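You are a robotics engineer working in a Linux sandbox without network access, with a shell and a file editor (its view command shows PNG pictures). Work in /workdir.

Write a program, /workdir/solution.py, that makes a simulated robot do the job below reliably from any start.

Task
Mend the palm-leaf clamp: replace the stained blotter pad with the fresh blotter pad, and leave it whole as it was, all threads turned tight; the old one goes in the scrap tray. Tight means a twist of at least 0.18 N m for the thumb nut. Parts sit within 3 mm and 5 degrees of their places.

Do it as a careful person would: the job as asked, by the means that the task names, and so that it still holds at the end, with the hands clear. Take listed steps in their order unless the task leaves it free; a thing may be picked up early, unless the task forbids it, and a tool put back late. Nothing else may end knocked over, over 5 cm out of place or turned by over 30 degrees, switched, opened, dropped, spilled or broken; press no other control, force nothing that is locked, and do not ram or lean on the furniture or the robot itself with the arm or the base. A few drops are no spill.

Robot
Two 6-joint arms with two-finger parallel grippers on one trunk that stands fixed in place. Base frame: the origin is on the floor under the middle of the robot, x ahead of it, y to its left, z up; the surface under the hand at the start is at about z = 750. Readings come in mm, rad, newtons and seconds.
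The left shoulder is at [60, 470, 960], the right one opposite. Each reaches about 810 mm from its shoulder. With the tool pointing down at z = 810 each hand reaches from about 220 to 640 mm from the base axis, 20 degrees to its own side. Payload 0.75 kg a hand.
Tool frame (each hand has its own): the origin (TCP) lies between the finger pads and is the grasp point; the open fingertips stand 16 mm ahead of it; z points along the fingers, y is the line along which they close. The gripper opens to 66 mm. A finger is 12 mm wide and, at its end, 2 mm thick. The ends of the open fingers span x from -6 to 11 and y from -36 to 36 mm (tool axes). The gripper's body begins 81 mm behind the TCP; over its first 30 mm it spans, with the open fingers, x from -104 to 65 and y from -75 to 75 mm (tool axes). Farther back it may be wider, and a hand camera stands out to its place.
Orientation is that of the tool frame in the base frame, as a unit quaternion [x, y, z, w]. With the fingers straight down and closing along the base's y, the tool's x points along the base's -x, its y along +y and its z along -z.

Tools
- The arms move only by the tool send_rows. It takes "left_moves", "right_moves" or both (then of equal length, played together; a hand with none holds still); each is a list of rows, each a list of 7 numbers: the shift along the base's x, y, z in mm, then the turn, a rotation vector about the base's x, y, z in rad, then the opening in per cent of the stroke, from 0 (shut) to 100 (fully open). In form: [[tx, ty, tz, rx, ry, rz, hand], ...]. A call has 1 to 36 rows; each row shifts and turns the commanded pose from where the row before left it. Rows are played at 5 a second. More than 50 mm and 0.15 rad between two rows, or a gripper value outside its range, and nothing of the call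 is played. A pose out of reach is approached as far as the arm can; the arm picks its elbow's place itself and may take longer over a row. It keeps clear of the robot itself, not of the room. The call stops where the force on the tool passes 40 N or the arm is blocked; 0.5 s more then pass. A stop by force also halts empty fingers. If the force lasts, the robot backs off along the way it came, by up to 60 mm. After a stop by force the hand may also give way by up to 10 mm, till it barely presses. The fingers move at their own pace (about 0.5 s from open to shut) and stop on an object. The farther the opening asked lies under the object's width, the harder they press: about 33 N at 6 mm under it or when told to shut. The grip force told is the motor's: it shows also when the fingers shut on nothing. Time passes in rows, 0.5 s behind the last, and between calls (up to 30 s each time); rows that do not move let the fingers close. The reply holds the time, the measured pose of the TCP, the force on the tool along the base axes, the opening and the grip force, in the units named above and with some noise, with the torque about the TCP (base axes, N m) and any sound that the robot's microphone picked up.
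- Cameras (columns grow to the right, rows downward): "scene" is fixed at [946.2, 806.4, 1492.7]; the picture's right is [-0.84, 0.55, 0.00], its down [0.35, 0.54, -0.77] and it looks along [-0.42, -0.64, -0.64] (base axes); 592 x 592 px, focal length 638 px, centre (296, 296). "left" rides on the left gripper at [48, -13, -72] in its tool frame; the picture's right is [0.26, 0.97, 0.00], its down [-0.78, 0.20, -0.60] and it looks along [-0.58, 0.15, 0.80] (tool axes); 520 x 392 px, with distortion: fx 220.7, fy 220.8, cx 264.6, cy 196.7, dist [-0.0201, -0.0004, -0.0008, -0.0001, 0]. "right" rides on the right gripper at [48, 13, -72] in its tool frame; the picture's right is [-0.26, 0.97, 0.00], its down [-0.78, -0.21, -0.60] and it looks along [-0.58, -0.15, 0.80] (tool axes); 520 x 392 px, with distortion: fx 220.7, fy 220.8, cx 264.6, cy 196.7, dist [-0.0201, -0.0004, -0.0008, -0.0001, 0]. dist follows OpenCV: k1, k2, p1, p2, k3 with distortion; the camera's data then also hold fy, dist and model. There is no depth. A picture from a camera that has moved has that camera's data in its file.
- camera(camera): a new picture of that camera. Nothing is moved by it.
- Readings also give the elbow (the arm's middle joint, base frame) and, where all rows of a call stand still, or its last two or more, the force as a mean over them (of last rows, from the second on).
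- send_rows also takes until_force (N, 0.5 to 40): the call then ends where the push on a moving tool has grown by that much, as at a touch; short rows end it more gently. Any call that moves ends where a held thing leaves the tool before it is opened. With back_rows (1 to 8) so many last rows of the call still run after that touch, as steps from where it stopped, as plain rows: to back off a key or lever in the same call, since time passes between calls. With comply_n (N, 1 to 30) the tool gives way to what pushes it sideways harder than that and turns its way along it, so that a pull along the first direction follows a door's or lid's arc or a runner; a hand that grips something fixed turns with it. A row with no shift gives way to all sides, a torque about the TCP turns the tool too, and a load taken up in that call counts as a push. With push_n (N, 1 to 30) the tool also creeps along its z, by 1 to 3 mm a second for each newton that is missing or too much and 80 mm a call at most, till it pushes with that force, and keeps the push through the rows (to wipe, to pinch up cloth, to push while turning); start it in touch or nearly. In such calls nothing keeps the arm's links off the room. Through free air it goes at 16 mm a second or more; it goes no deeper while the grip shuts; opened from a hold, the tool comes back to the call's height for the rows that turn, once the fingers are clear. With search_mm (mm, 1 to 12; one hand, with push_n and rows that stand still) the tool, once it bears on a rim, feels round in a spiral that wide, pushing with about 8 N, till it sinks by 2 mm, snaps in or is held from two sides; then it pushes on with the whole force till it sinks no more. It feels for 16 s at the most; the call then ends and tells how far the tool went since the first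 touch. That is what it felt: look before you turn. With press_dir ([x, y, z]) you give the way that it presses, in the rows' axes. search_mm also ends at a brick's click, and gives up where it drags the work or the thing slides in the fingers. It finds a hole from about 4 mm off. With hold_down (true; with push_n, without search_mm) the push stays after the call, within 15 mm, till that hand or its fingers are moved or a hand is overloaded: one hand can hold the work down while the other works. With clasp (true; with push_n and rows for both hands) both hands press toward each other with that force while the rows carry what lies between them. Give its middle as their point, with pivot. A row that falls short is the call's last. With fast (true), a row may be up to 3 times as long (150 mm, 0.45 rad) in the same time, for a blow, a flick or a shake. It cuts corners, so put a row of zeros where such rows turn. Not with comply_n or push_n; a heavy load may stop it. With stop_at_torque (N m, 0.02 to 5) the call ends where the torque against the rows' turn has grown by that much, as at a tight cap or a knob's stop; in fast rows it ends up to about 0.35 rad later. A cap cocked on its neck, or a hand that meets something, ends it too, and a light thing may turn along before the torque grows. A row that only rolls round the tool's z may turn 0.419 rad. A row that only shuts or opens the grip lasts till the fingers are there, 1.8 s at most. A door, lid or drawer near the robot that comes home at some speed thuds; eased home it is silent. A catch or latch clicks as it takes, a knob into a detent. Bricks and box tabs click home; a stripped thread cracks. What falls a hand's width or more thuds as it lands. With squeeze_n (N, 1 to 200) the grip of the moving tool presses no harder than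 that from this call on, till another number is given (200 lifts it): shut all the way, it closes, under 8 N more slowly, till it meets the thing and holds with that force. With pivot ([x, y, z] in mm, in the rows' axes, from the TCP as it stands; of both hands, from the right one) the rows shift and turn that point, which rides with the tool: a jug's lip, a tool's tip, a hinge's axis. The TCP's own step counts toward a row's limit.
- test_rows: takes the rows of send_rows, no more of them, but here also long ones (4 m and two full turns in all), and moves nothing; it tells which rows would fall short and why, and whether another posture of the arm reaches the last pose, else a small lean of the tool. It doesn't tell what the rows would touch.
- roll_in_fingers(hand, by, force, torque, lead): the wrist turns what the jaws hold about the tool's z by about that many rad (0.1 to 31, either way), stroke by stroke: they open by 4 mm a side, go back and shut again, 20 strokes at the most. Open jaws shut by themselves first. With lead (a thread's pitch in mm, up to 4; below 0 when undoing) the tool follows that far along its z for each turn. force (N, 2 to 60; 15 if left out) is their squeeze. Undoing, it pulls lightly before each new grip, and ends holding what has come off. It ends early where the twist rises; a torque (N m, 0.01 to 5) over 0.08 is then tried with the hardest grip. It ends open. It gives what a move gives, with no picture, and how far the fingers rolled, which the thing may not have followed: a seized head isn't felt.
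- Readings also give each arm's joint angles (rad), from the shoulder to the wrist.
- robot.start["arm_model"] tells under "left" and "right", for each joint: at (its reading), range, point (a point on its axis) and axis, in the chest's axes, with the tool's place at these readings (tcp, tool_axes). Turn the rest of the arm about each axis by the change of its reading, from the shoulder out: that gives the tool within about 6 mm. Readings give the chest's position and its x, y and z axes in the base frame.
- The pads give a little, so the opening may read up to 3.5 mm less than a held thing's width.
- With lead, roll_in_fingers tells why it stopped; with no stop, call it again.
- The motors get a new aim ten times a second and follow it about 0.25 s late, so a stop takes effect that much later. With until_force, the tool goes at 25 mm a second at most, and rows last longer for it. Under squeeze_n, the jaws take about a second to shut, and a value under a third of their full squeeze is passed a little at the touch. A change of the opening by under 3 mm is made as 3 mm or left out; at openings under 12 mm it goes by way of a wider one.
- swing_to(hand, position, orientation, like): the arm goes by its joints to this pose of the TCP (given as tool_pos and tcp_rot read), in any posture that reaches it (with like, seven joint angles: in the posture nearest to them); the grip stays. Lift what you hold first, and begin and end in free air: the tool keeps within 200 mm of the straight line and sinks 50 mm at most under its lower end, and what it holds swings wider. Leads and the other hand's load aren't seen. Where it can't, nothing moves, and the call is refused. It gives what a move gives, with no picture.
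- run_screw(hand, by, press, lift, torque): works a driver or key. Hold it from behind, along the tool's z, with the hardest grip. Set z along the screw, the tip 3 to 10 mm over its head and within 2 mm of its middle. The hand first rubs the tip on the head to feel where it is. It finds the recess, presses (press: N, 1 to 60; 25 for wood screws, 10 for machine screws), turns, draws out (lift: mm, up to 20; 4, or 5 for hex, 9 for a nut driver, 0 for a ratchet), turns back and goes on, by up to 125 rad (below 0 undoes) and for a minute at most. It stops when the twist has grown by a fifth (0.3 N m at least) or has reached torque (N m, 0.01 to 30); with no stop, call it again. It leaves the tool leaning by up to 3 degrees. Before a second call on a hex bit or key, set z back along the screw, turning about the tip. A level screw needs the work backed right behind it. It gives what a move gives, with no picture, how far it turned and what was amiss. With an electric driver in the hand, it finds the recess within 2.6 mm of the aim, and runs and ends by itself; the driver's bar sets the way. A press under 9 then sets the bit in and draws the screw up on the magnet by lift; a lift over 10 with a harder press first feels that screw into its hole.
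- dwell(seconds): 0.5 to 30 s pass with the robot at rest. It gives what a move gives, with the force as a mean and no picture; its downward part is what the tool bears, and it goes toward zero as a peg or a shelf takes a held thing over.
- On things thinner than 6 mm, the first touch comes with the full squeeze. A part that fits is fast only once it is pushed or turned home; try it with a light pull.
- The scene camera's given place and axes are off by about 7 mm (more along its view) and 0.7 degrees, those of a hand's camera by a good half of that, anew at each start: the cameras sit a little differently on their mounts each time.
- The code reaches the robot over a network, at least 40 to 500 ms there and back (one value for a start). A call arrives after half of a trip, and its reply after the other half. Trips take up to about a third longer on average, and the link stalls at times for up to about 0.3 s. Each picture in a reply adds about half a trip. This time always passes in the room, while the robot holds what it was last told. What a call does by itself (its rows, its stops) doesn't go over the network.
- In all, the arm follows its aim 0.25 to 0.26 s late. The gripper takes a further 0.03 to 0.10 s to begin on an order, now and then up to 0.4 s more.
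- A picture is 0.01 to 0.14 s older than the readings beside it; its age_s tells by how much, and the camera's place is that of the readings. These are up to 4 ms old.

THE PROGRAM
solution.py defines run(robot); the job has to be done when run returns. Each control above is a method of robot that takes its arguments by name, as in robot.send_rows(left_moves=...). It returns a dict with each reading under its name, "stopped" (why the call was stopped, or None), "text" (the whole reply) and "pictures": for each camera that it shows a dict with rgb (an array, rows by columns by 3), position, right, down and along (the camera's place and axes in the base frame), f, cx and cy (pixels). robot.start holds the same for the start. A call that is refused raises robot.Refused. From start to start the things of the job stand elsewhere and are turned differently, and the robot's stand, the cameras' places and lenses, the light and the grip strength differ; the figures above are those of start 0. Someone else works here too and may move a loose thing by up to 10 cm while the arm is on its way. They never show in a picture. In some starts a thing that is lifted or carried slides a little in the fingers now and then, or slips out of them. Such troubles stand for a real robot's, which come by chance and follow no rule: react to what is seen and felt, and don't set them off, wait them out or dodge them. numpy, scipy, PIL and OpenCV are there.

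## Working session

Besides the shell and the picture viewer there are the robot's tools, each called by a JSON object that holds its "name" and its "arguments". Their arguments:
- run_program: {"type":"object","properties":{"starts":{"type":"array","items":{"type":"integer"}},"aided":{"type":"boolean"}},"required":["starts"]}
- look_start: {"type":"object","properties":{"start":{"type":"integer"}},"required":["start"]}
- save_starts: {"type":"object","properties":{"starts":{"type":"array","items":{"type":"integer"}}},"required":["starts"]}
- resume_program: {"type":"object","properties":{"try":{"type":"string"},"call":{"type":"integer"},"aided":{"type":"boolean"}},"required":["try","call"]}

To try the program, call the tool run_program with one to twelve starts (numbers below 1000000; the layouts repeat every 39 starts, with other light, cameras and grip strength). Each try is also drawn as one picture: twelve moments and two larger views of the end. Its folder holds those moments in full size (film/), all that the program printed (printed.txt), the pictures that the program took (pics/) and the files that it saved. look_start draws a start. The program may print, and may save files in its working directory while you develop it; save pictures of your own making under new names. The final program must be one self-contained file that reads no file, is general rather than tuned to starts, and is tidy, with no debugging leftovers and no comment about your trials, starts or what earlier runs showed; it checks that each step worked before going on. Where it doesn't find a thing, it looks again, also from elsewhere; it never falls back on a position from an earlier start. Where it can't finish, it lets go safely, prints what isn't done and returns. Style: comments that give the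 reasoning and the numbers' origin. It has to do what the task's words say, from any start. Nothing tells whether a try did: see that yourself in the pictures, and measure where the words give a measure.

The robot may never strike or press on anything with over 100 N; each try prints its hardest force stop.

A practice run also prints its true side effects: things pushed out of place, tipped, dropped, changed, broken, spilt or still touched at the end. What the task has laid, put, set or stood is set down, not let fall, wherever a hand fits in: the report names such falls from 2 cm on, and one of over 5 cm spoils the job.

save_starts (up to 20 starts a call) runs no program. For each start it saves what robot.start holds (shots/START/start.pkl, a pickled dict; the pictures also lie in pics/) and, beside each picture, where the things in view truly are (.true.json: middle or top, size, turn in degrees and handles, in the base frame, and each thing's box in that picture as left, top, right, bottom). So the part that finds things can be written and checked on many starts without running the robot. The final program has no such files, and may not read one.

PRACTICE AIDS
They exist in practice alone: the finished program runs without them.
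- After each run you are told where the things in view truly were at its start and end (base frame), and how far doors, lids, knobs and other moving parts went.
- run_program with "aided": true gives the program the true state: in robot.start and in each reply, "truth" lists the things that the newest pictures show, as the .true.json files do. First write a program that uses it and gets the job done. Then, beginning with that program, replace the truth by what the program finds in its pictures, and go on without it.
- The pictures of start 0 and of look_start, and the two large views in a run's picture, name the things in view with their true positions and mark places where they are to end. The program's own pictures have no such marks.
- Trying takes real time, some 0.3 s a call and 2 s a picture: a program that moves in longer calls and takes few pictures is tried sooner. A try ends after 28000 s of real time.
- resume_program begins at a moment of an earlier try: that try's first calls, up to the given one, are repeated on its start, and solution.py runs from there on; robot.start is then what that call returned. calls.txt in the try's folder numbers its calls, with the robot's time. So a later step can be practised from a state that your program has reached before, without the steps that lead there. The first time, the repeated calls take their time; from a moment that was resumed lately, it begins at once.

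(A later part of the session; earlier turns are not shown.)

```bash
cd /workdir && cat dev/p1_geo.py dev/p2_vis.py
```

```text
"""Mend the palm-leaf clamp: swap its stained blotter pad for the fresh one.

The two thumb nuts come off, the plates above the stained pad go onto a pile, the
stained pad goes into the scrap tray, and the clamp is built up again round the
fresh pad.  What only the other arm can reach is passed on by way of the table.

Two things make this hard.  The hand is not where the motors say, so every grip
and every fit is aimed with the hand's own camera, by fitting the known shape of
the thing to the edges in the picture.  And the joints are soft and sticky, so the
commands are led by a model of sag and friction that is learnt as the arm moves.

Lengths are in mm and angles in rad; poses are 4 x 4 matrices in the base frame.
"""
import cv2
import numpy as np
from scipy.spatial.transform import Rotation

TABLE = 750.0

# The clamp: a bed with two posts, on which plates with two holes are stacked.
LENGTH = 250.0              # of every plate
BED = (290.0, 70.0, 15.0)
POST_AT = 65.0              # posts and holes lie this far either side of the middle
POST_TOP = 93.0             # over the table
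POST_RADIUS, HOLE_RADIUS = 3.5, 4.2
NUT_RADIUS, NUT_HEIGHT, BORE_RADIUS = 13.8, 16.0, 2.8
PITCH = 1.0                 # of the thread
THREAD_TURNS = 5.5          # from tight to free
TRAY = (290.0, 100.0, 22.0)
TRAY_FLOOR = 4.0

# The hand and the arm.
STROKE = 66.0               # the gripper's full opening
TIP = 16.6                  # the fingertips stand this far ahead of the TCP
WRIST = 199.7               # from the wrist's centre to the TCP
FULL_REACH = 596.0          # shoulder to wrist; at 606 the elbow is straight
EASY_REACH = 578.0          # beyond this the nearly straight arm is hard to steer
UP = np.array([0.0, 0.0, 1.0])


class Mishap(Exception):
    """A step went wrong in a way that is worth another go."""


class Failure(Exception):
    """The job can't be finished."""


# ---------------------------------------------------------------- geometry

def rot(vector):
    return cv2.Rodrigues(np.array(vector, float))[0]


def rotvec(R):
    return Rotation.from_matrix(R).as_rotvec()


def pose(R=np.eye(3), p=(0, 0, 0)):
    T = np.eye(4)
    T[:3, :3], T[:3, 3] = R, p
    return T


def inverse(T):
    return pose(T[:3, :3].T, -T[:3, :3].T @ T[:3, 3])


def apply(T, points):
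    return np.asarray(points, float) @ T[:3, :3].T + T[:3, 3]


def twist(x):
    return pose(rot(x[3:]), x[:3])


def untwist(T):
    return np.r_[T[:3, 3], rotvec(T[:3, :3])]


def flat(x, y, z, yaw):
    return pose(rot(yaw * UP), (x, y, z))


def yaw_of(T):
    return np.arctan2(T[1, 0], T[0, 0])


def raised(T, height):
    return pose(p=height * UP) @ T


def between(A, B, share):
    turn = rotvec(B[:3, :3] @ A[:3, :3].T)
    return pose(rot(share * turn) @ A[:3, :3], A[:3, 3] + share * (B[:3, 3] - A[:3, 3]))


def apart(A, B):
    """Distance and angle between two poses."""
    return np.linalg.norm(A[:3, 3] - B[:3, 3]), np.linalg.norm(rotvec(A[:3, :3].T @ B[:3, :3]))


def hand_pose(point, heading, lean=0.0, ahead=0.0):
    """The hand pointing down, its camera looking toward heading and its fingers leaning that
    way.  They close level, across the heading; point lies on their axis, ahead of the TCP."""
    R = rot(heading * UP) @ np.diag([-1.0, 1.0, -1.0]) @ rot([0, -lean, 0])
    return pose(R, point - ahead * R[:, 2])


def ramp(x, zero, one):
    return np.clip((x - zero) / (one - zero), 0, 1)


# ---------------------------------------------------------------- shapes

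class Shape:
    """Points along a thing's edges with their directions, and the boxes that can hide them.
    The origin is the middle of the underside, and x runs along the thing."""

    def __init__(self):
        self.lines, self.boxes = [], []

    def line(self, a, b, weight=1.0, spacing=4.0):
        a, b = np.array(a, float), np.array(b, float)
        length = np.linalg.norm(b - a)
        along = (b - a) / length
        steps = np.linspace(3, length - 3, max(2, int(length / spacing)))[:, None]    # corners are blurred
        self.lines.append((a + steps * along, np.tile(along, (len(steps), 1)), weight))

    def circle(self, centre, radius, count, weight=1.0):
        angle = np.arange(count) * 2 * np.pi / count
        cos, sin, zero = np.cos(angle), np.sin(angle), np.zeros(count)
        self.lines.append((centre + radius * np.c_[cos, sin, zero], np.c_[-sin, cos, zero], weight))

    def rectangle(self, length, width, z, weight=1.0):
        corners = np.array([(-1, -1), (1, -1), (1, 1), (-1, 1), (-1, -1)]) * (length / 2, width / 2)
        for k in range(4):
            self.line((*corners[k], z), (*corners[k + 1], z), weight, 2.5 if k % 2 else 5.0)

    def box(self, length, width, low, high, x=0.0):
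        self.boxes.append((np.array([x - length / 2, -width / 2, low]), np.array([x + length / 2, width / 2, high])))

    def seen_from(self, eye):
        """Points, directions, weights and line numbers of what the boxes don't hide."""
        points, along = (np.vstack([line[k] for line in self.lines]) for k in (0, 1))
        number = np.concatenate([[k] * len(line[0]) for k, line in enumerate(self.lines)])
        weight = np.array([line[2] for line in self.lines])[number]
        ray = eye - points
        ray[np.abs(ray) < 1e-9] = 1e-9
        seen = np.ones(len(points), bool)
        for low, high in self.boxes:
            a, b = (low + 0.05 - points) / ray, (high - 0.05 - points) / ray
            enter, leave = np.minimum(a, b).max(1), np.maximum(a, b).min(1)
            seen &= (leave <= np.maximum(enter, 0)) | (enter >= 1)
        return points[seen], along[seen], weight[seen], number[seen]


class Thing:
    """A box-shaped thing that is told from the others by its colour."""

    def __init__(self, name, colour, length, width, height):
        self.name, self.colour = name, colour
        self.length, self.width, self.height = length, width, height
        self.pose = None        # where it was last seen
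        self.rest = TABLE       # the height of what it lies on

    def face(self):
        """Colour, length, width, foot and top of the part that it is found by."""
        return self.colour, self.length, self.width, 0.0, self.height

    def outline(self, eye):
        """The border of that part's colour, anticlockwise: a side that faces the eye ends at its foot."""
        _, length, width, foot, top = self.face()
        shape = Shape()
        corners = np.array([(-1, -1), (1, -1), (1, 1), (-1, 1), (-1, -1)]) * (length / 2, width / 2)
        for a, b in zip(corners, corners[1:]):
            middle = (a + b) / 2
            z = foot if (eye[:2] - middle) @ middle > 0 else top
            shape.line((*a, z), (*b, z), spacing=3.0 if a[0] == b[0] else 6.0)
        return shape

    def shape(self, eye):
        shape = Shape()
        shape.rectangle(self.length, self.width, self.height)
        shape.rectangle(self.length, self.width, 0.0, 0.3)     # the foot is soft with shadow
        shape.box(self.length, self.width, 0.0, self.height)
        return shape

    def corners(self):
        return np.array([(x * self.length / 2, y * self.width / 2, z * self.height)
                         for x in (-1, 1) for y in (-1, 1) for z in (0, 1)])


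class Plate(Thing):
    def __init__(self, name, colour, width, height):
        super().__init__(name, colour, LENGTH, width, height)

    def shape(self, eye):
        shape = super().shape(eye)
        for x in (-POST_AT, POST_AT):
            shape.circle((x, 0, self.height), HOLE_RADIUS, 12)
        return shape


class Nut(Thing):
    def __init__(self, name, post):
        super().__init__(name, "yellow", 2 * NUT_RADIUS, 2 * NUT_RADIUS, NUT_HEIGHT)
        self.post = post        # where its post stands along the clamp

    def outline(self, eye):
        shape = Shape()
        shape.circle((0, 0, NUT_HEIGHT), NUT_RADIUS, 48)        # only the top is yellow; the rim mirrors
        return shape

    def shape(self, eye):
        shape = self.outline(eye)
        shape.circle((0, 0, NUT_HEIGHT), BORE_RADIUS, 12)
        return shape


class Clamp(Thing):
    def __init__(self, plates, nuts):
        super().__init__("clamp", None, BED[0], BED[1], POST_TOP + NUT_HEIGHT)
        self.plates, self.nuts = plates, nuts       # what is on it now, from the bed up

    def top(self):
        return BED[2] + sum(plate.height for plate in self.plates)

    def face(self):
        plate = self.plates[-1]
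        return plate.colour, LENGTH, plate.width, self.top() - plate.height, self.top()

    def shape(self, eye):
        # The plates have play on the posts, so their edges count for less than the bed's.
        shape = Shape()
        shape.rectangle(BED[0], BED[1], BED[2])
        shape.rectangle(BED[0], BED[1], 0.0, 0.3)
        shape.box(BED[0], BED[1], 0.0, BED[2])
        z = BED[2]
        for plate in self.plates:
            if z == BED[2] or plate.width > self.plates[0].width:
                shape.rectangle(LENGTH, plate.width, z, 0.5)
            shape.rectangle(LENGTH, plate.width, z + plate.height, 0.5)
            shape.box(LENGTH, plate.width, z, z + plate.height)
            z += plate.height
        for nut in self.nuts:
            shape.box(nut.length, nut.width, z, z + NUT_HEIGHT + THREAD_TURNS * PITCH, nut.post)
        for x in (-POST_AT, POST_AT):
            if POST_TOP - z > 10:       # a post shows as two lines that lie across the view of it
                across = np.cross(UP, eye - (x, 0, 0))
                for side in POST_RADIUS * np.outer((-1, 1), across / np.linalg.norm(across)):
                    shape.line(side + (x, 0, z), side + (x, 0, POST_TOP), spacing=3.0)
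        return shape


# ---------------------------------------------------------------- pictures

# Colours are told by the logarithms r = ln(R / G), b = ln(B / G) and v = mean ln(RGB), of
# which r and b barely change with the light.  Each limit lies between the colour's own
# values and those of the wooden table (r = 0.21, b = -0.18, v = 4.8).
COLOURS = {
    "red": lambda r, b, v: ramp(r + b, 0.1, 0.3) * ramp(r, 0.1, 0.2),
    "white": lambda r, b, v: ramp(b - r, -0.22, -0.1) * ramp(b - r, 0.35, 0.2) * ramp(v, 4.5, 4.9),
    "blue": lambda r, b, v: ramp(b - r, 0.15, 0.35) * ramp(v, 3.4, 3.8),
    "yellow": lambda r, b, v: ramp(-b - r, 0.12, 0.28) * ramp(v, 3.6, 4.0),
    "green": lambda r, b, v: ramp(r, 0.08, -0.02) * ramp(b, 0.05, -0.05) * ramp(v, 4.9, 4.6),
    "brown": lambda r, b, v: ramp(r - b, 0.3, 0.5) * ramp(v, 4.7, 4.4),
    "wood": lambda r, b, v: ramp(r - b, 0.14, 0.24) * ramp(np.abs(r + b), 0.25, 0.15) * ramp(v, 3.7, 4.0),
}

# One finger in the tool frame, with y counted from its inner face: the three edges that the
# hand's camera sees (tip, back and outer) and the corners of all that it hides.
FINGER_EDGES = [((7.0, 0, TIP), (0.4, 0, TIP), 8),
                ((-1.9, 0.33, 13.3), (-22.6, 5.94, -43.3), 20),
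                ((9.46, 3.43, 13.8), (16.42, 18.16, -20.7), 20)]
FINGER_HULL = np.array([(8.9, 0, TIP), (-0.7, 0, TIP), (-25, 6.6, -50), (-40, 10, -70), (-40, 60, -70),
                        (25, 60, -40), (22, 22, -22), (18.3, 22.1, -25), (8.9, 2.2, TIP)])


class View:
    """One picture of a hand's camera.  Points are given in the camera's frame."""

    def __init__(self, picture, joints, gap):
        self.joints, self.gap = joints, gap
        self.rgb = picture["rgb"].astype("f4")
        self.focus = np.array([picture["f"], picture.get("fy", picture["f"])])
        self.centre = np.array([picture["cx"], picture["cy"]])
        self.lens = picture.get("dist", np.zeros(5))
        log = np.log(cv2.GaussianBlur(self.rgb, (0, 0), 0.8) + 10)
        self.logs = log[..., 0] - log[..., 1], log[..., 2] - log[..., 1], log.mean(2)
        self.clear = np.pad(np.ones(np.subtract(log.shape[:2], 6), "u1"), 3)

    def colour(self, name):
        return COLOURS[name](*self.logs).astype("f4")

    def project(self, points):
        x, y = np.moveaxis(points[..., :2] / np.maximum(points[..., 2:], 1e-3), -1, 0)
        k1, k2, p1, p2, _ = self.lens
        r2 = np.minimum(x * x + y * y, 4)       # the lens model folds back far outside the picture
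        gain = 1 + k1 * r2 + k2 * r2 * r2
        bent = np.stack([x * gain + 2 * p1 * x * y + p2 * (r2 + 2 * x * x),
                         y * gain + 2 * p2 * x * y + p1 * (r2 + 2 * y * y)], -1)
        return np.clip(bent * self.focus + self.centre, -3000, 3000)

    def cover(self, points):
        """Leave out the part of the picture that these points span."""
        hull = cv2.convexHull(self.project(points[points[:, 2] > 2]).round().astype("i4"))
        cv2.fillConvexPoly(self.clear, hull, 0)
        cv2.polylines(self.clear, [hull], True, 0, 7)

    def sample(self, image, pixels, how=cv2.INTER_LINEAR):
        grid = pixels.reshape(len(pixels), -1, 2).astype("f4")
        values = cv2.remap(image, grid, None, how, borderMode=cv2.BORDER_REPLICATE)
        return values.reshape(pixels.shape[:-1] + image.shape[2:])

    def shows(self, points):
        return (points[..., 2] > 15) & (self.sample(self.clear, self.project(points), cv2.INTER_NEAREST) > 0)

    def from_above(self, colour, camera, xs, ys, z):
        """A map of the level plane at z: +1 where it has the colour, -1 where not, 0 where unseen."""
        x, y = np.meshgrid(xs, ys)
        points = apply(inverse(camera), np.dstack([x, y, np.full_like(x, z)]))
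        return (2 * self.sample(self.colour(colour), self.project(points)) - 1) * self.shows(points)

    def edges(self, image, pixels, normals, reach, falling):
        """Offset along each normal, to a fraction of a pixel, and strength of the best edge near by."""
        steps = np.arange(-reach - 1.5, reach + 1.51, 0.5)
        sideways = np.array([-1, 0, 1.0])[:, None] * (normals[:, ::-1] * (-1, 1))[:, None, None]
        grid = pixels[:, None, None] + steps[:, None, None] * normals[:, None, None] + sideways
        profile = self.sample(image, grid, cv2.INTER_CUBIC).mean(2)
        slope = (profile[:, :-4] - profile[:, 4:]) / 2
        slope = np.maximum(slope, 0) if falling else np.linalg.norm(slope, axis=2)
        before, here, after, steps = slope[:, :-2], slope[:, 1:-1], slope[:, 2:], steps[3:-3]
        peaks = here * ((here >= before) & (here >= after))
        best = np.argmax(peaks * (1 - 0.5 * (steps / reach) ** 2), 1)
        rows = np.arange(len(best))
        a, b, c = before[rows, best], here[rows, best], after[rows, best]
        return steps[best] + 0.25 * np.clip((a - c) / np.minimum(a - 2 * b + c, -1e-6), -1, 1), peaks[rows, best]


def fit(view, shape_from, place, x, prior, image, reaches, falling=False):
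    """Move the numbers x until the shape, put into the camera's frame by place(x), lies on the
    picture's edges.  prior is the inverse covariance of x about zero.  With falling, only edges
    count where the image drops toward the outside.  Gives x, its inverse covariance, and the
    number and the share of the shape's points that met an edge."""
    information, met, share = prior, 0, 0.0
    for reach in reaches:
        T = place(x)
        eye = inverse(T)[:3, 3]
        points, along, weight, number = shape_from(eye).seen_from(eye)
        seen = view.shows(apply(T, points))
        if seen.sum() < 12:
            return x, prior, 0, 0.0
        points, along, weight, number = points[seen], along[seen], weight[seen], number[seen]
        pixels = view.project(apply(T, points))
        tangents = view.project(apply(T, points + 0.1 * along)) - pixels
        normals = tangents[:, ::-1] * (-1, 1) / (np.linalg.norm(tangents, axis=1)[:, None] + 1e-12)
        # Two lines under 3 pixels apart blur into each other.
        pairs = np.abs(pixels[:, None] - pixels).sum(2) + 1e3 * (number[:, None] == number)
        weight = weight * np.where(pairs.min(1) < 3, 0.1, 1.0)
        offset, strength = view.edges(image, pixels, normals, reach, falling)
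        sharp = np.clip(strength / (0.2 if falling else 12.0), 0, 1) ** 2
        found = pixels + offset[:, None] * normals

        def misses(x):
            return ((view.project(apply(place(x), points)) - found) * normals).sum(1)

        miss = misses(x)
        J = np.array([(misses(x + 1e-5 * unit) - miss) / 1e-5 for unit in np.eye(len(x))]).T
        for scale in (0.6, 0.4, 0.3, 0.25):     # stray edges are weighed down step by step
            w = weight * sharp / (1 + (miss / (scale * reach)) ** 2) ** 2
            information = J.T @ (J * w[:, None]) + prior
            step = -np.linalg.solve(information, J.T @ (w * miss) + prior @ x)
            x, miss = x + step, miss + J @ step
        good = (np.abs(miss) < (2.0 if falling else 1.0)) & (sharp > 0.1)
        met, share = good.sum(), weight[good].sum() / weight.sum()
    return x, information, met, share


def match(view, thing, place, x, prior):
    """Fit first to the border of the thing's colour, which can't be mistaken from far off,
    then to all its edges, which are exact but lie close together."""
    colour = cv2.GaussianBlur(view.colour(thing.face()[0]), (0, 0), 0.7)
    x, _, _, border = fit(view, thing.outline, place, x, prior / 4, colour, (24, 12, 6, 4), True)
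    x, information, met, share = fit(view, thing.shape, place, x, prior, view.rgb, (4, 3, 2, 2))
    return x, information, met, min(share, border + 0.2)


def candidates(view, camera, thing, around, radius, yaws):
    """The three likeliest poses within the radius where a patch of the thing's colour and size lies flat."""
    colour, length, width, _, top = thing.face()
    cell = 1.0 if length < 50 else 2.0
    half = int((length / 2 + 14) / cell)
    steps = cell * np.arange(-half - int(radius / cell), half + int(radius / cell) + 1)
    seen = view.from_above(colour, camera, around[0] + steps, around[1] + steps, thing.rest + top).astype("f4")
    x, y = np.meshgrid(*[cell * np.arange(-half, half + 1)] * 2)
    inner = steps[half:-half]
    scores = []
    for yaw in yaws:
        along, across = x * np.cos(yaw) + y * np.sin(yaw), y * np.cos(yaw) - x * np.sin(yaw)
        beyond = np.maximum(np.abs(along) - length / 2, np.abs(across) - width / 2)
        if isinstance(thing, Nut):
            beyond = np.hypot(x, y) - NUT_RADIUS
        inside, border = beyond < 0, (beyond > 2) & (beyond < 10)
        # A perfect patch scores 1.6; a wide sheet of the same colour only 0.4.
        pattern = (inside / inside.sum() - 0.6 * border / border.sum()).astype("f4")
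        scores.append(cv2.matchTemplate(seen, pattern, cv2.TM_CCORR))
    score = np.max(scores, 0) - 0.05 * np.hypot(*np.meshgrid(inner, inner)) / radius
    poses = []
    for _ in range(3):
        row, column = np.unravel_index(score.argmax(), score.shape)
        if score[row, column] < 0.3:
            break
        yaw = yaws[np.argmax([layer[row, column] for layer in scores])]
        poses.append(flat(around[0] + inner[column], around[1] + inner[row], thing.rest, yaw))
        score[np.hypot(*np.meshgrid(inner - inner[column], inner - inner[row])) < 0.3 * length + 15] = 0
    return poses


def find_mount(views, nominal):
    """The camera's true pose in the tool frame, from where the black fingers stand in its pictures."""
    def mount(x):
        return pose(p=x[:3]) @ nominal @ pose(rot(x[3:]))

    prior = np.diag(1 / np.repeat([3.5, 0.004], 3) ** 2)      # how far the mounts are said to be off
    x = np.zeros(6)
    for reach in (24, 18, 12, 6, 3, 2.5):
        sightings, T = [], inverse(mount(x))
        for view in views:
            grey = view.rgb.mean(2)
            # From far off the logarithm favours the step out of black over brighter edges behind.
            image, least = (np.log(grey + 40), 0.05) if reach > 3 else (grey, 5.0)
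            for side in (-1, 1):
                inside = view.project(apply(T, (2, side * (view.gap / 2 + 5), -10)))
                for a, b, count in FINGER_EDGES:
                    points = (np.linspace(a, b, count) + (0, view.gap / 2, 0)) * (1, side, 1)
                    pixels = view.project(apply(T, points))
                    normals = np.gradient(pixels, axis=0)[:, ::-1] * (-1, 1)
                    normals *= (np.sign(((inside - pixels) * normals).sum(1)) / np.linalg.norm(normals, axis=1))[:, None]
                    offset, strength = view.edges(image, pixels, normals, reach, True)
                    keep = strength > least
                    sightings.append((points[keep], (pixels + offset[:, None] * normals)[keep], normals[keep]))
        points, found, normals = (np.vstack(part) for part in zip(*sightings))

        def misses(x):
            return ((views[0].project(apply(inverse(mount(x)), points)) - found) * normals).sum(1)

        for _ in range(4):
            miss = misses(x)
            J = np.array([(misses(x + 1e-5 * unit) - miss) / 1e-5 for unit in np.eye(6)]).T
            w = 4 / (1 + (6 * miss / reach) ** 2)
            x = x - np.linalg.solve(J.T @ (J * w[:, None]) + prior, J.T @ (w * miss) + prior @ x)
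    return mount(x)
```

```bash
cd /workdir && cat dev/p3_arm.py
```

```text
# ---------------------------------------------------------------- one arm

JOINTS = [0, 1, 3, 4, 5, 6]     # the third joint in the readings never moves
# What a joint lags behind its command: by gravity, and by friction against its motion.
SAG = np.array([0.0, 0.016, 0.006, 0.002, 0.002, -0.005])
FRICTION = np.array([0.002, 0.013, 0.007, 0.0035, 0.005, 0.003])


def camera_pose(picture):
    axes = np.array([picture["right"], picture["down"], picture["along"]]).T
    return pose(Rotation.from_matrix(axes).as_matrix(), picture["position"])


class Arm:
    """Poses given to and by an arm are true ones: its readings, put right by what its camera saw."""

    def __init__(self, robot, name):
        self.robot, self.name = robot, name
        self.side = 1 if name == "left" else -1
        self.heading = -self.side * np.pi / 2       # its camera looks toward the other arm
        self.reply = start = robot.start
        model, chest = start["arm_model"][name], np.array(start["chest position"])
        axes = np.array(model["axis"])[JOINTS]
        self.axes = axes / np.linalg.norm(axes, axis=1)[:, None]
        self.points = np.array(model["point"])[JOINTS] + chest
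        self.zero = np.array(model["at"])[JOINTS]
        self.home = pose(Rotation.from_matrix(np.array(model["tool_axes"]).T).as_matrix(), model["tcp"] + chest)
        self.shoulder = self.points[1]
        self.given_mount = self.mount = inverse(self.home) @ camera_pose(start["pictures"][name])
        self.error = np.zeros(6)                    # true joint angles less the read ones
        self.doubt = np.eye(6) * 0.04 ** 2          # their covariance, with that of self.watched if any
        self.watched = None
        self.looked_from = self.home
        self.sag = SAG.copy()
        self.drag = np.zeros(6)                     # which way each joint last moved, -1 to 1
        self.goal = self.zero                       # where the last sweep should have ended
        self.command = self.home
        self.adrift = True                          # self.command is only roughly known
        self.opening = STROKE
        self.held, self.hold = None, None           # the thing in the fingers and its pose in the tool frame

    # ---- kinematics

    def forward(self, joints, jacobian=False):
        T, axes, points = np.eye(4), [], []
        for axis, point, angle in zip(self.axes, self.points, joints - self.zero):
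            axes.append(T[:3, :3] @ axis)
            points.append(apply(T, point))
            R = rot(axis * angle)
            T = T @ pose(R, point - R @ point)
        T = T @ self.home
        if jacobian:
            return T, np.vstack([np.cross(axes, T[:3, 3] - np.array(points)).T, np.array(axes).T])
        return T

    def stretch(self, T):
        return np.linalg.norm(T[:3, 3] - WRIST * T[:3, 2] - self.shoulder)

    def solve(self, T, joints, limit=FULL_REACH):
        """Joint angles near the given ones for the pose, which is drawn in if it lies too far out."""
        arm = T[:3, 3] - WRIST * T[:3, 2] - self.shoulder
        T = pose(p=arm * min(0.0, limit / np.linalg.norm(arm) - 1)) @ T
        for _ in range(40):
            now, J = self.forward(joints, True)
            step = np.linalg.solve(J, np.r_[T[:3, 3] - now[:3, 3], rotvec(T[:3, :3] @ now[:3, :3].T)])
            size = np.abs(step).max()
            joints = joints + step * min(1.0, 0.3 / (size + 1e-12))
            if size < 1e-5:
                break
        return joints

    def reading(self):
        return pose(Rotation.from_quat(self.reply[self.name + "_tcp_rot"]).as_matrix(), self.reply[self.name + "_tool_pos"])

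    def read_joints(self, T=None):
        """The joint readings are rounded to 0.6 mm at the hand, so they are refined from the pose."""
        rounded = np.array(self.reply[self.name + "_joint angles"])[JOINTS]
        return self.solve(self.reading() if T is None else T, rounded, np.inf)

    def joints(self):
        return self.read_joints() + self.error

    def tool(self):
        return self.forward(self.joints())

    def gap(self):
        return self.reply[self.name + "_finger_gap"]

    def leaning(self, point, heading, ahead, most=0.7, reach=EASY_REACH):
        """The most upright hand pose at the point that is in easy reach, or None."""
        for lean in np.arange(0, most + 1e-6, 0.002):
            T = hand_pose(point, heading, lean, ahead)
            if self.stretch(T) <= reach:
                return T
        return None

    # ---- motion

    def send(self, poses, may_stop=False, **options):
        """Play commanded poses, one row each unless a row would be too long.  Tells whether it was stopped."""
        rows = []
        for T in poses:
            shift, turn = T[:3, 3] - self.command[:3, 3], rotvec(T[:3, :3] @ self.command[:3, :3].T)
            rolls = np.linalg.norm(shift) < 0.01 and np.linalg.norm(np.cross(turn, T[:3, 2])) < 1e-4
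            count = int(max(np.linalg.norm(shift) / 48, np.linalg.norm(turn) / (0.41 if rolls else 0.145))) + 1
            rows += [[*(shift / count).tolist(), *(turn / count).tolist(), 100 * self.opening / STROKE]] * count
            self.command = T
        for first in range(0, len(rows), 36):
            self.reply = self.robot.send_rows(**{self.name + "_moves": rows[first:first + 36]}, **options)
            if self.reply["stopped"]:
                self.command, self.adrift = self.reading(), True
                if not may_stop:
                    raise Mishap(f"the {self.name} arm was stopped: {self.reply['stopped']}")
                return True
        return False

    def follow(self, path, learn=1.0, **options):
        """Go through true joint angles.  Each command leads its joint by the sag and the friction;
        in free air (learn) what is left over at the end corrects the sag."""
        last, run, poses = self.joints(), np.zeros(6), []
        for joints in path:
            step, last = joints - last, joints
            run = np.where(step * run >= 0, run + step, step)
            self.drag = np.clip(self.drag + step / 0.002, -1, 1)
            poses.append(self.forward(joints - self.error - self.sag + FRICTION * self.drag))
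        stopped = self.send(poses, **options)
        if not stopped:     # a joint that went under 0.009 rad one way may still be stuck
            self.sag += learn * np.clip(self.joints() - last, -0.015, 0.015) * (np.abs(run) > 0.009)
        return stopped

    def path(self, poses, step, joints=None):
        """Joint angles along straight lines through the poses."""
        joints = self.joints() if joints is None else joints
        path, A = [], self.forward(joints)
        for B in poses:
            distance, angle = apart(A, B)
            count = int(max(distance / step, angle / 0.125)) + 1
            for k in range(1, count + 1):
                joints = self.solve(between(A, B, k / count), joints)
                path.append(joints)
            A = B
        return path

    def move(self, *poses, step=30.0, **options):
        return self.follow(self.path(poses, step), **options)

    def rise(self, height, step=5.0):
        self.move(raised(self.tool(), height), step=step, learn=0.0)

    def come_down(self, T, further=0.0):
        """Back off upward, come down to the pose and go further down without a halt.  Every joint
        arrives from the same side each time, so the miss repeats and can be learnt away."""
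        joints = self.solve(T, self.joints())
        rate = np.linalg.solve(self.forward(joints, True)[1], [0, 0, -1.0, 0, 0, 0])
        way = np.where(np.abs(rate) > 4e-4, np.sign(rate), 1.0)
        back = way * np.maximum(12 * np.abs(rate), [0.008, 0.014, 0.014, 0.012, 0.012, 0.012])
        path = [joints - share * back for share in (1.3, 1.3, 1.3, 1.0, 0.7, 0.45, 0.2, 0.0)]
        if further:
            path += self.path([raised(T, -further)], 3.0, joints)
        self.follow(path, learn=0.0 if further else 0.7)
        return self.tool()[:3, 3] - raised(T, -further)[:3, 3]

    def aim(self, T, within):
        """Come down to the pose until the arm hits it."""
        for _ in range(6):
            miss = self.come_down(T)
            if np.hypot(*miss[:2]) < within and abs(miss[2]) < 1.5:
                break

    def sweep(self, poses, **options):
        """Turn on the spot, from the first pose through the others.  Joints that have nothing to do in
        this are left in the middle of their friction, where they neither creep nor push the work."""
        path = [self.joints()]
        for T in poses:
            path.append(self.solve(T, path[-1]))
        self.goal, commands = path[-1], []
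        for before, joints in zip(path[1:], path[2:]):
            self.drag = np.sign(joints - before) * (np.abs(joints - before) > 5e-4)
            commands.append(self.forward(joints - self.error - self.sag + FRICTION * self.drag))
        return self.send(commands, **options)

    def trim(self):
        """After a sweep with open fingers: learn from where the joints came to rest."""
        self.sag += 0.5 * np.clip(self.joints() - self.goal, -0.008, 0.008)

    def relax(self):
        """Take the lead for friction out of the command, or the joints creep on."""
        self.drag *= 0.3
        self.send([self.forward(self.read_joints() - self.sag + FRICTION * self.drag)])

    def swing(self, T):
        """Only a swing, which needs free air, sets the commanded pose to a known one."""
        T = self.forward(self.solve(T, self.joints()) - self.error - self.sag)
        self.reply = self.robot.swing_to(hand=self.name, position=T[:3, 3].tolist(),
                                         orientation=Rotation.from_matrix(T[:3, :3]).as_quat().tolist())
        self.command, self.adrift = T, False

    def fingers(self, opening):
        self.opening = float(np.clip(opening, 0, STROKE))
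        self.send([self.command])

    def grip(self, thing):
        """Shut on the thing with the full force, which comes 6 mm under its width."""
        self.fingers(thing.width - 11)
        if not self.grips(thing):
            raise Mishap(f"the fingers shut to {self.gap():.1f} mm instead of on the {thing.name}")

    def grips(self, thing):
        return thing.width - 4.5 < self.gap() < thing.width + 2     # the pads give up to 3.5 mm

    # ---- sight

    def view(self, picture=None):
        picture = picture or self.robot.camera(camera=self.name)["pictures"][self.name]
        view = View(picture, self.read_joints(camera_pose(picture) @ inverse(self.given_mount)), self.gap())
        for side in (-1, 1):
            view.cover(apply(inverse(self.mount), (FINGER_HULL + (0, view.gap / 2, 0)) * (1, side, 1)))
        return view

    def camera(self, view):
        return self.forward(view.joints + self.error) @ self.mount

    def locate(self, thing, radius=15.0, turned=0.12, still=False, view=None, around=None):
        """Look for the thing within the radius of where it was.  That it lies flat at a known
        height also tells how the hand truly stands, and if it has lain still since this arm
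        last saw it, so does its shift in the picture: a Kalman filter on joint errors and pose."""
        view = view or self.view()
        if self.held:
            corners = self.held.corners()
            view.cover(apply(inverse(self.mount) @ self.hold, np.linspace(corners[:4], corners[4:], 30).reshape(-1, 3)))
        here = self.forward(view.joints)
        distance, angle = apart(here, self.looked_from)
        # The errors change with the posture, by about 0.001 rad over 100 mm or a quarter turn.
        doubt = np.zeros((12, 12))
        doubt[:6, :6] = self.doubt[:6, :6]
        doubt[6:, 6:] = np.diag([20, 20, 4.0 if isinstance(thing, Nut) else 0.1, 0.001, 0.001, 0.2]) ** 2
        still = still and self.watched is thing
        if still:
            doubt = self.doubt.copy()
        doubt[:6, :6] += np.eye(6) * 0.001 ** 2 * (0.2 + distance / 100 + angle / 1.5)
        yaw = np.pi / 2 if thing.pose is None else yaw_of(thing.pose)
        count = 0 if isinstance(thing, Nut) else int(turned / 0.06)
        around = thing.pose[:2, 3] if around is None else around
        for guess in candidates(view, self.camera(view), thing, around, radius, yaw + 0.06 * np.arange(-count, count + 1)):
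            origin = thing.pose if still else guess

            def place(x):
                return inverse(self.forward(view.joints + self.error + x[:6]) @ self.mount) @ origin @ twist(x[6:])

            x = np.r_[np.zeros(6), untwist(inverse(origin) @ guess)]
            x, information, met, share = match(view, thing, place, x, np.linalg.inv(doubt))
            if share > 0.55 and met >= 25:
                T = origin @ twist(x[6:])
                thing.pose = flat(T[0, 3], T[1, 3], T[2, 3], yaw_of(T))
                self.error = self.error + x[:6]
                self.doubt, self.watched, self.looked_from = np.linalg.inv(information), thing, here
                return True
        return False

    def check_hold(self):
        """See how the held thing sits in the fingers; it may slide in them, and pitch about the pads."""
        thing = self.held
        if not self.grips(thing):
            raise Mishap(f"the {thing.name} has left the fingers")
        spread = [6, 6, 2, 0.02, 0.02, 0.001] if isinstance(thing, Nut) else [10, 1.5, 3, 0.02, 0.08, 0.015]
        x, _, met, share = match(self.view(), thing, lambda x: inverse(self.mount) @ self.hold @ twist(x),
                                 np.zeros(6), np.diag(1 / np.array(spread) ** 2))
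        if share < 0.5 or met < 20:
            raise Mishap(f"the {thing.name} isn't seen in the fingers")
        self.hold = self.hold @ twist(x)

    def held_pose(self):
        return self.tool() @ self.hold
```

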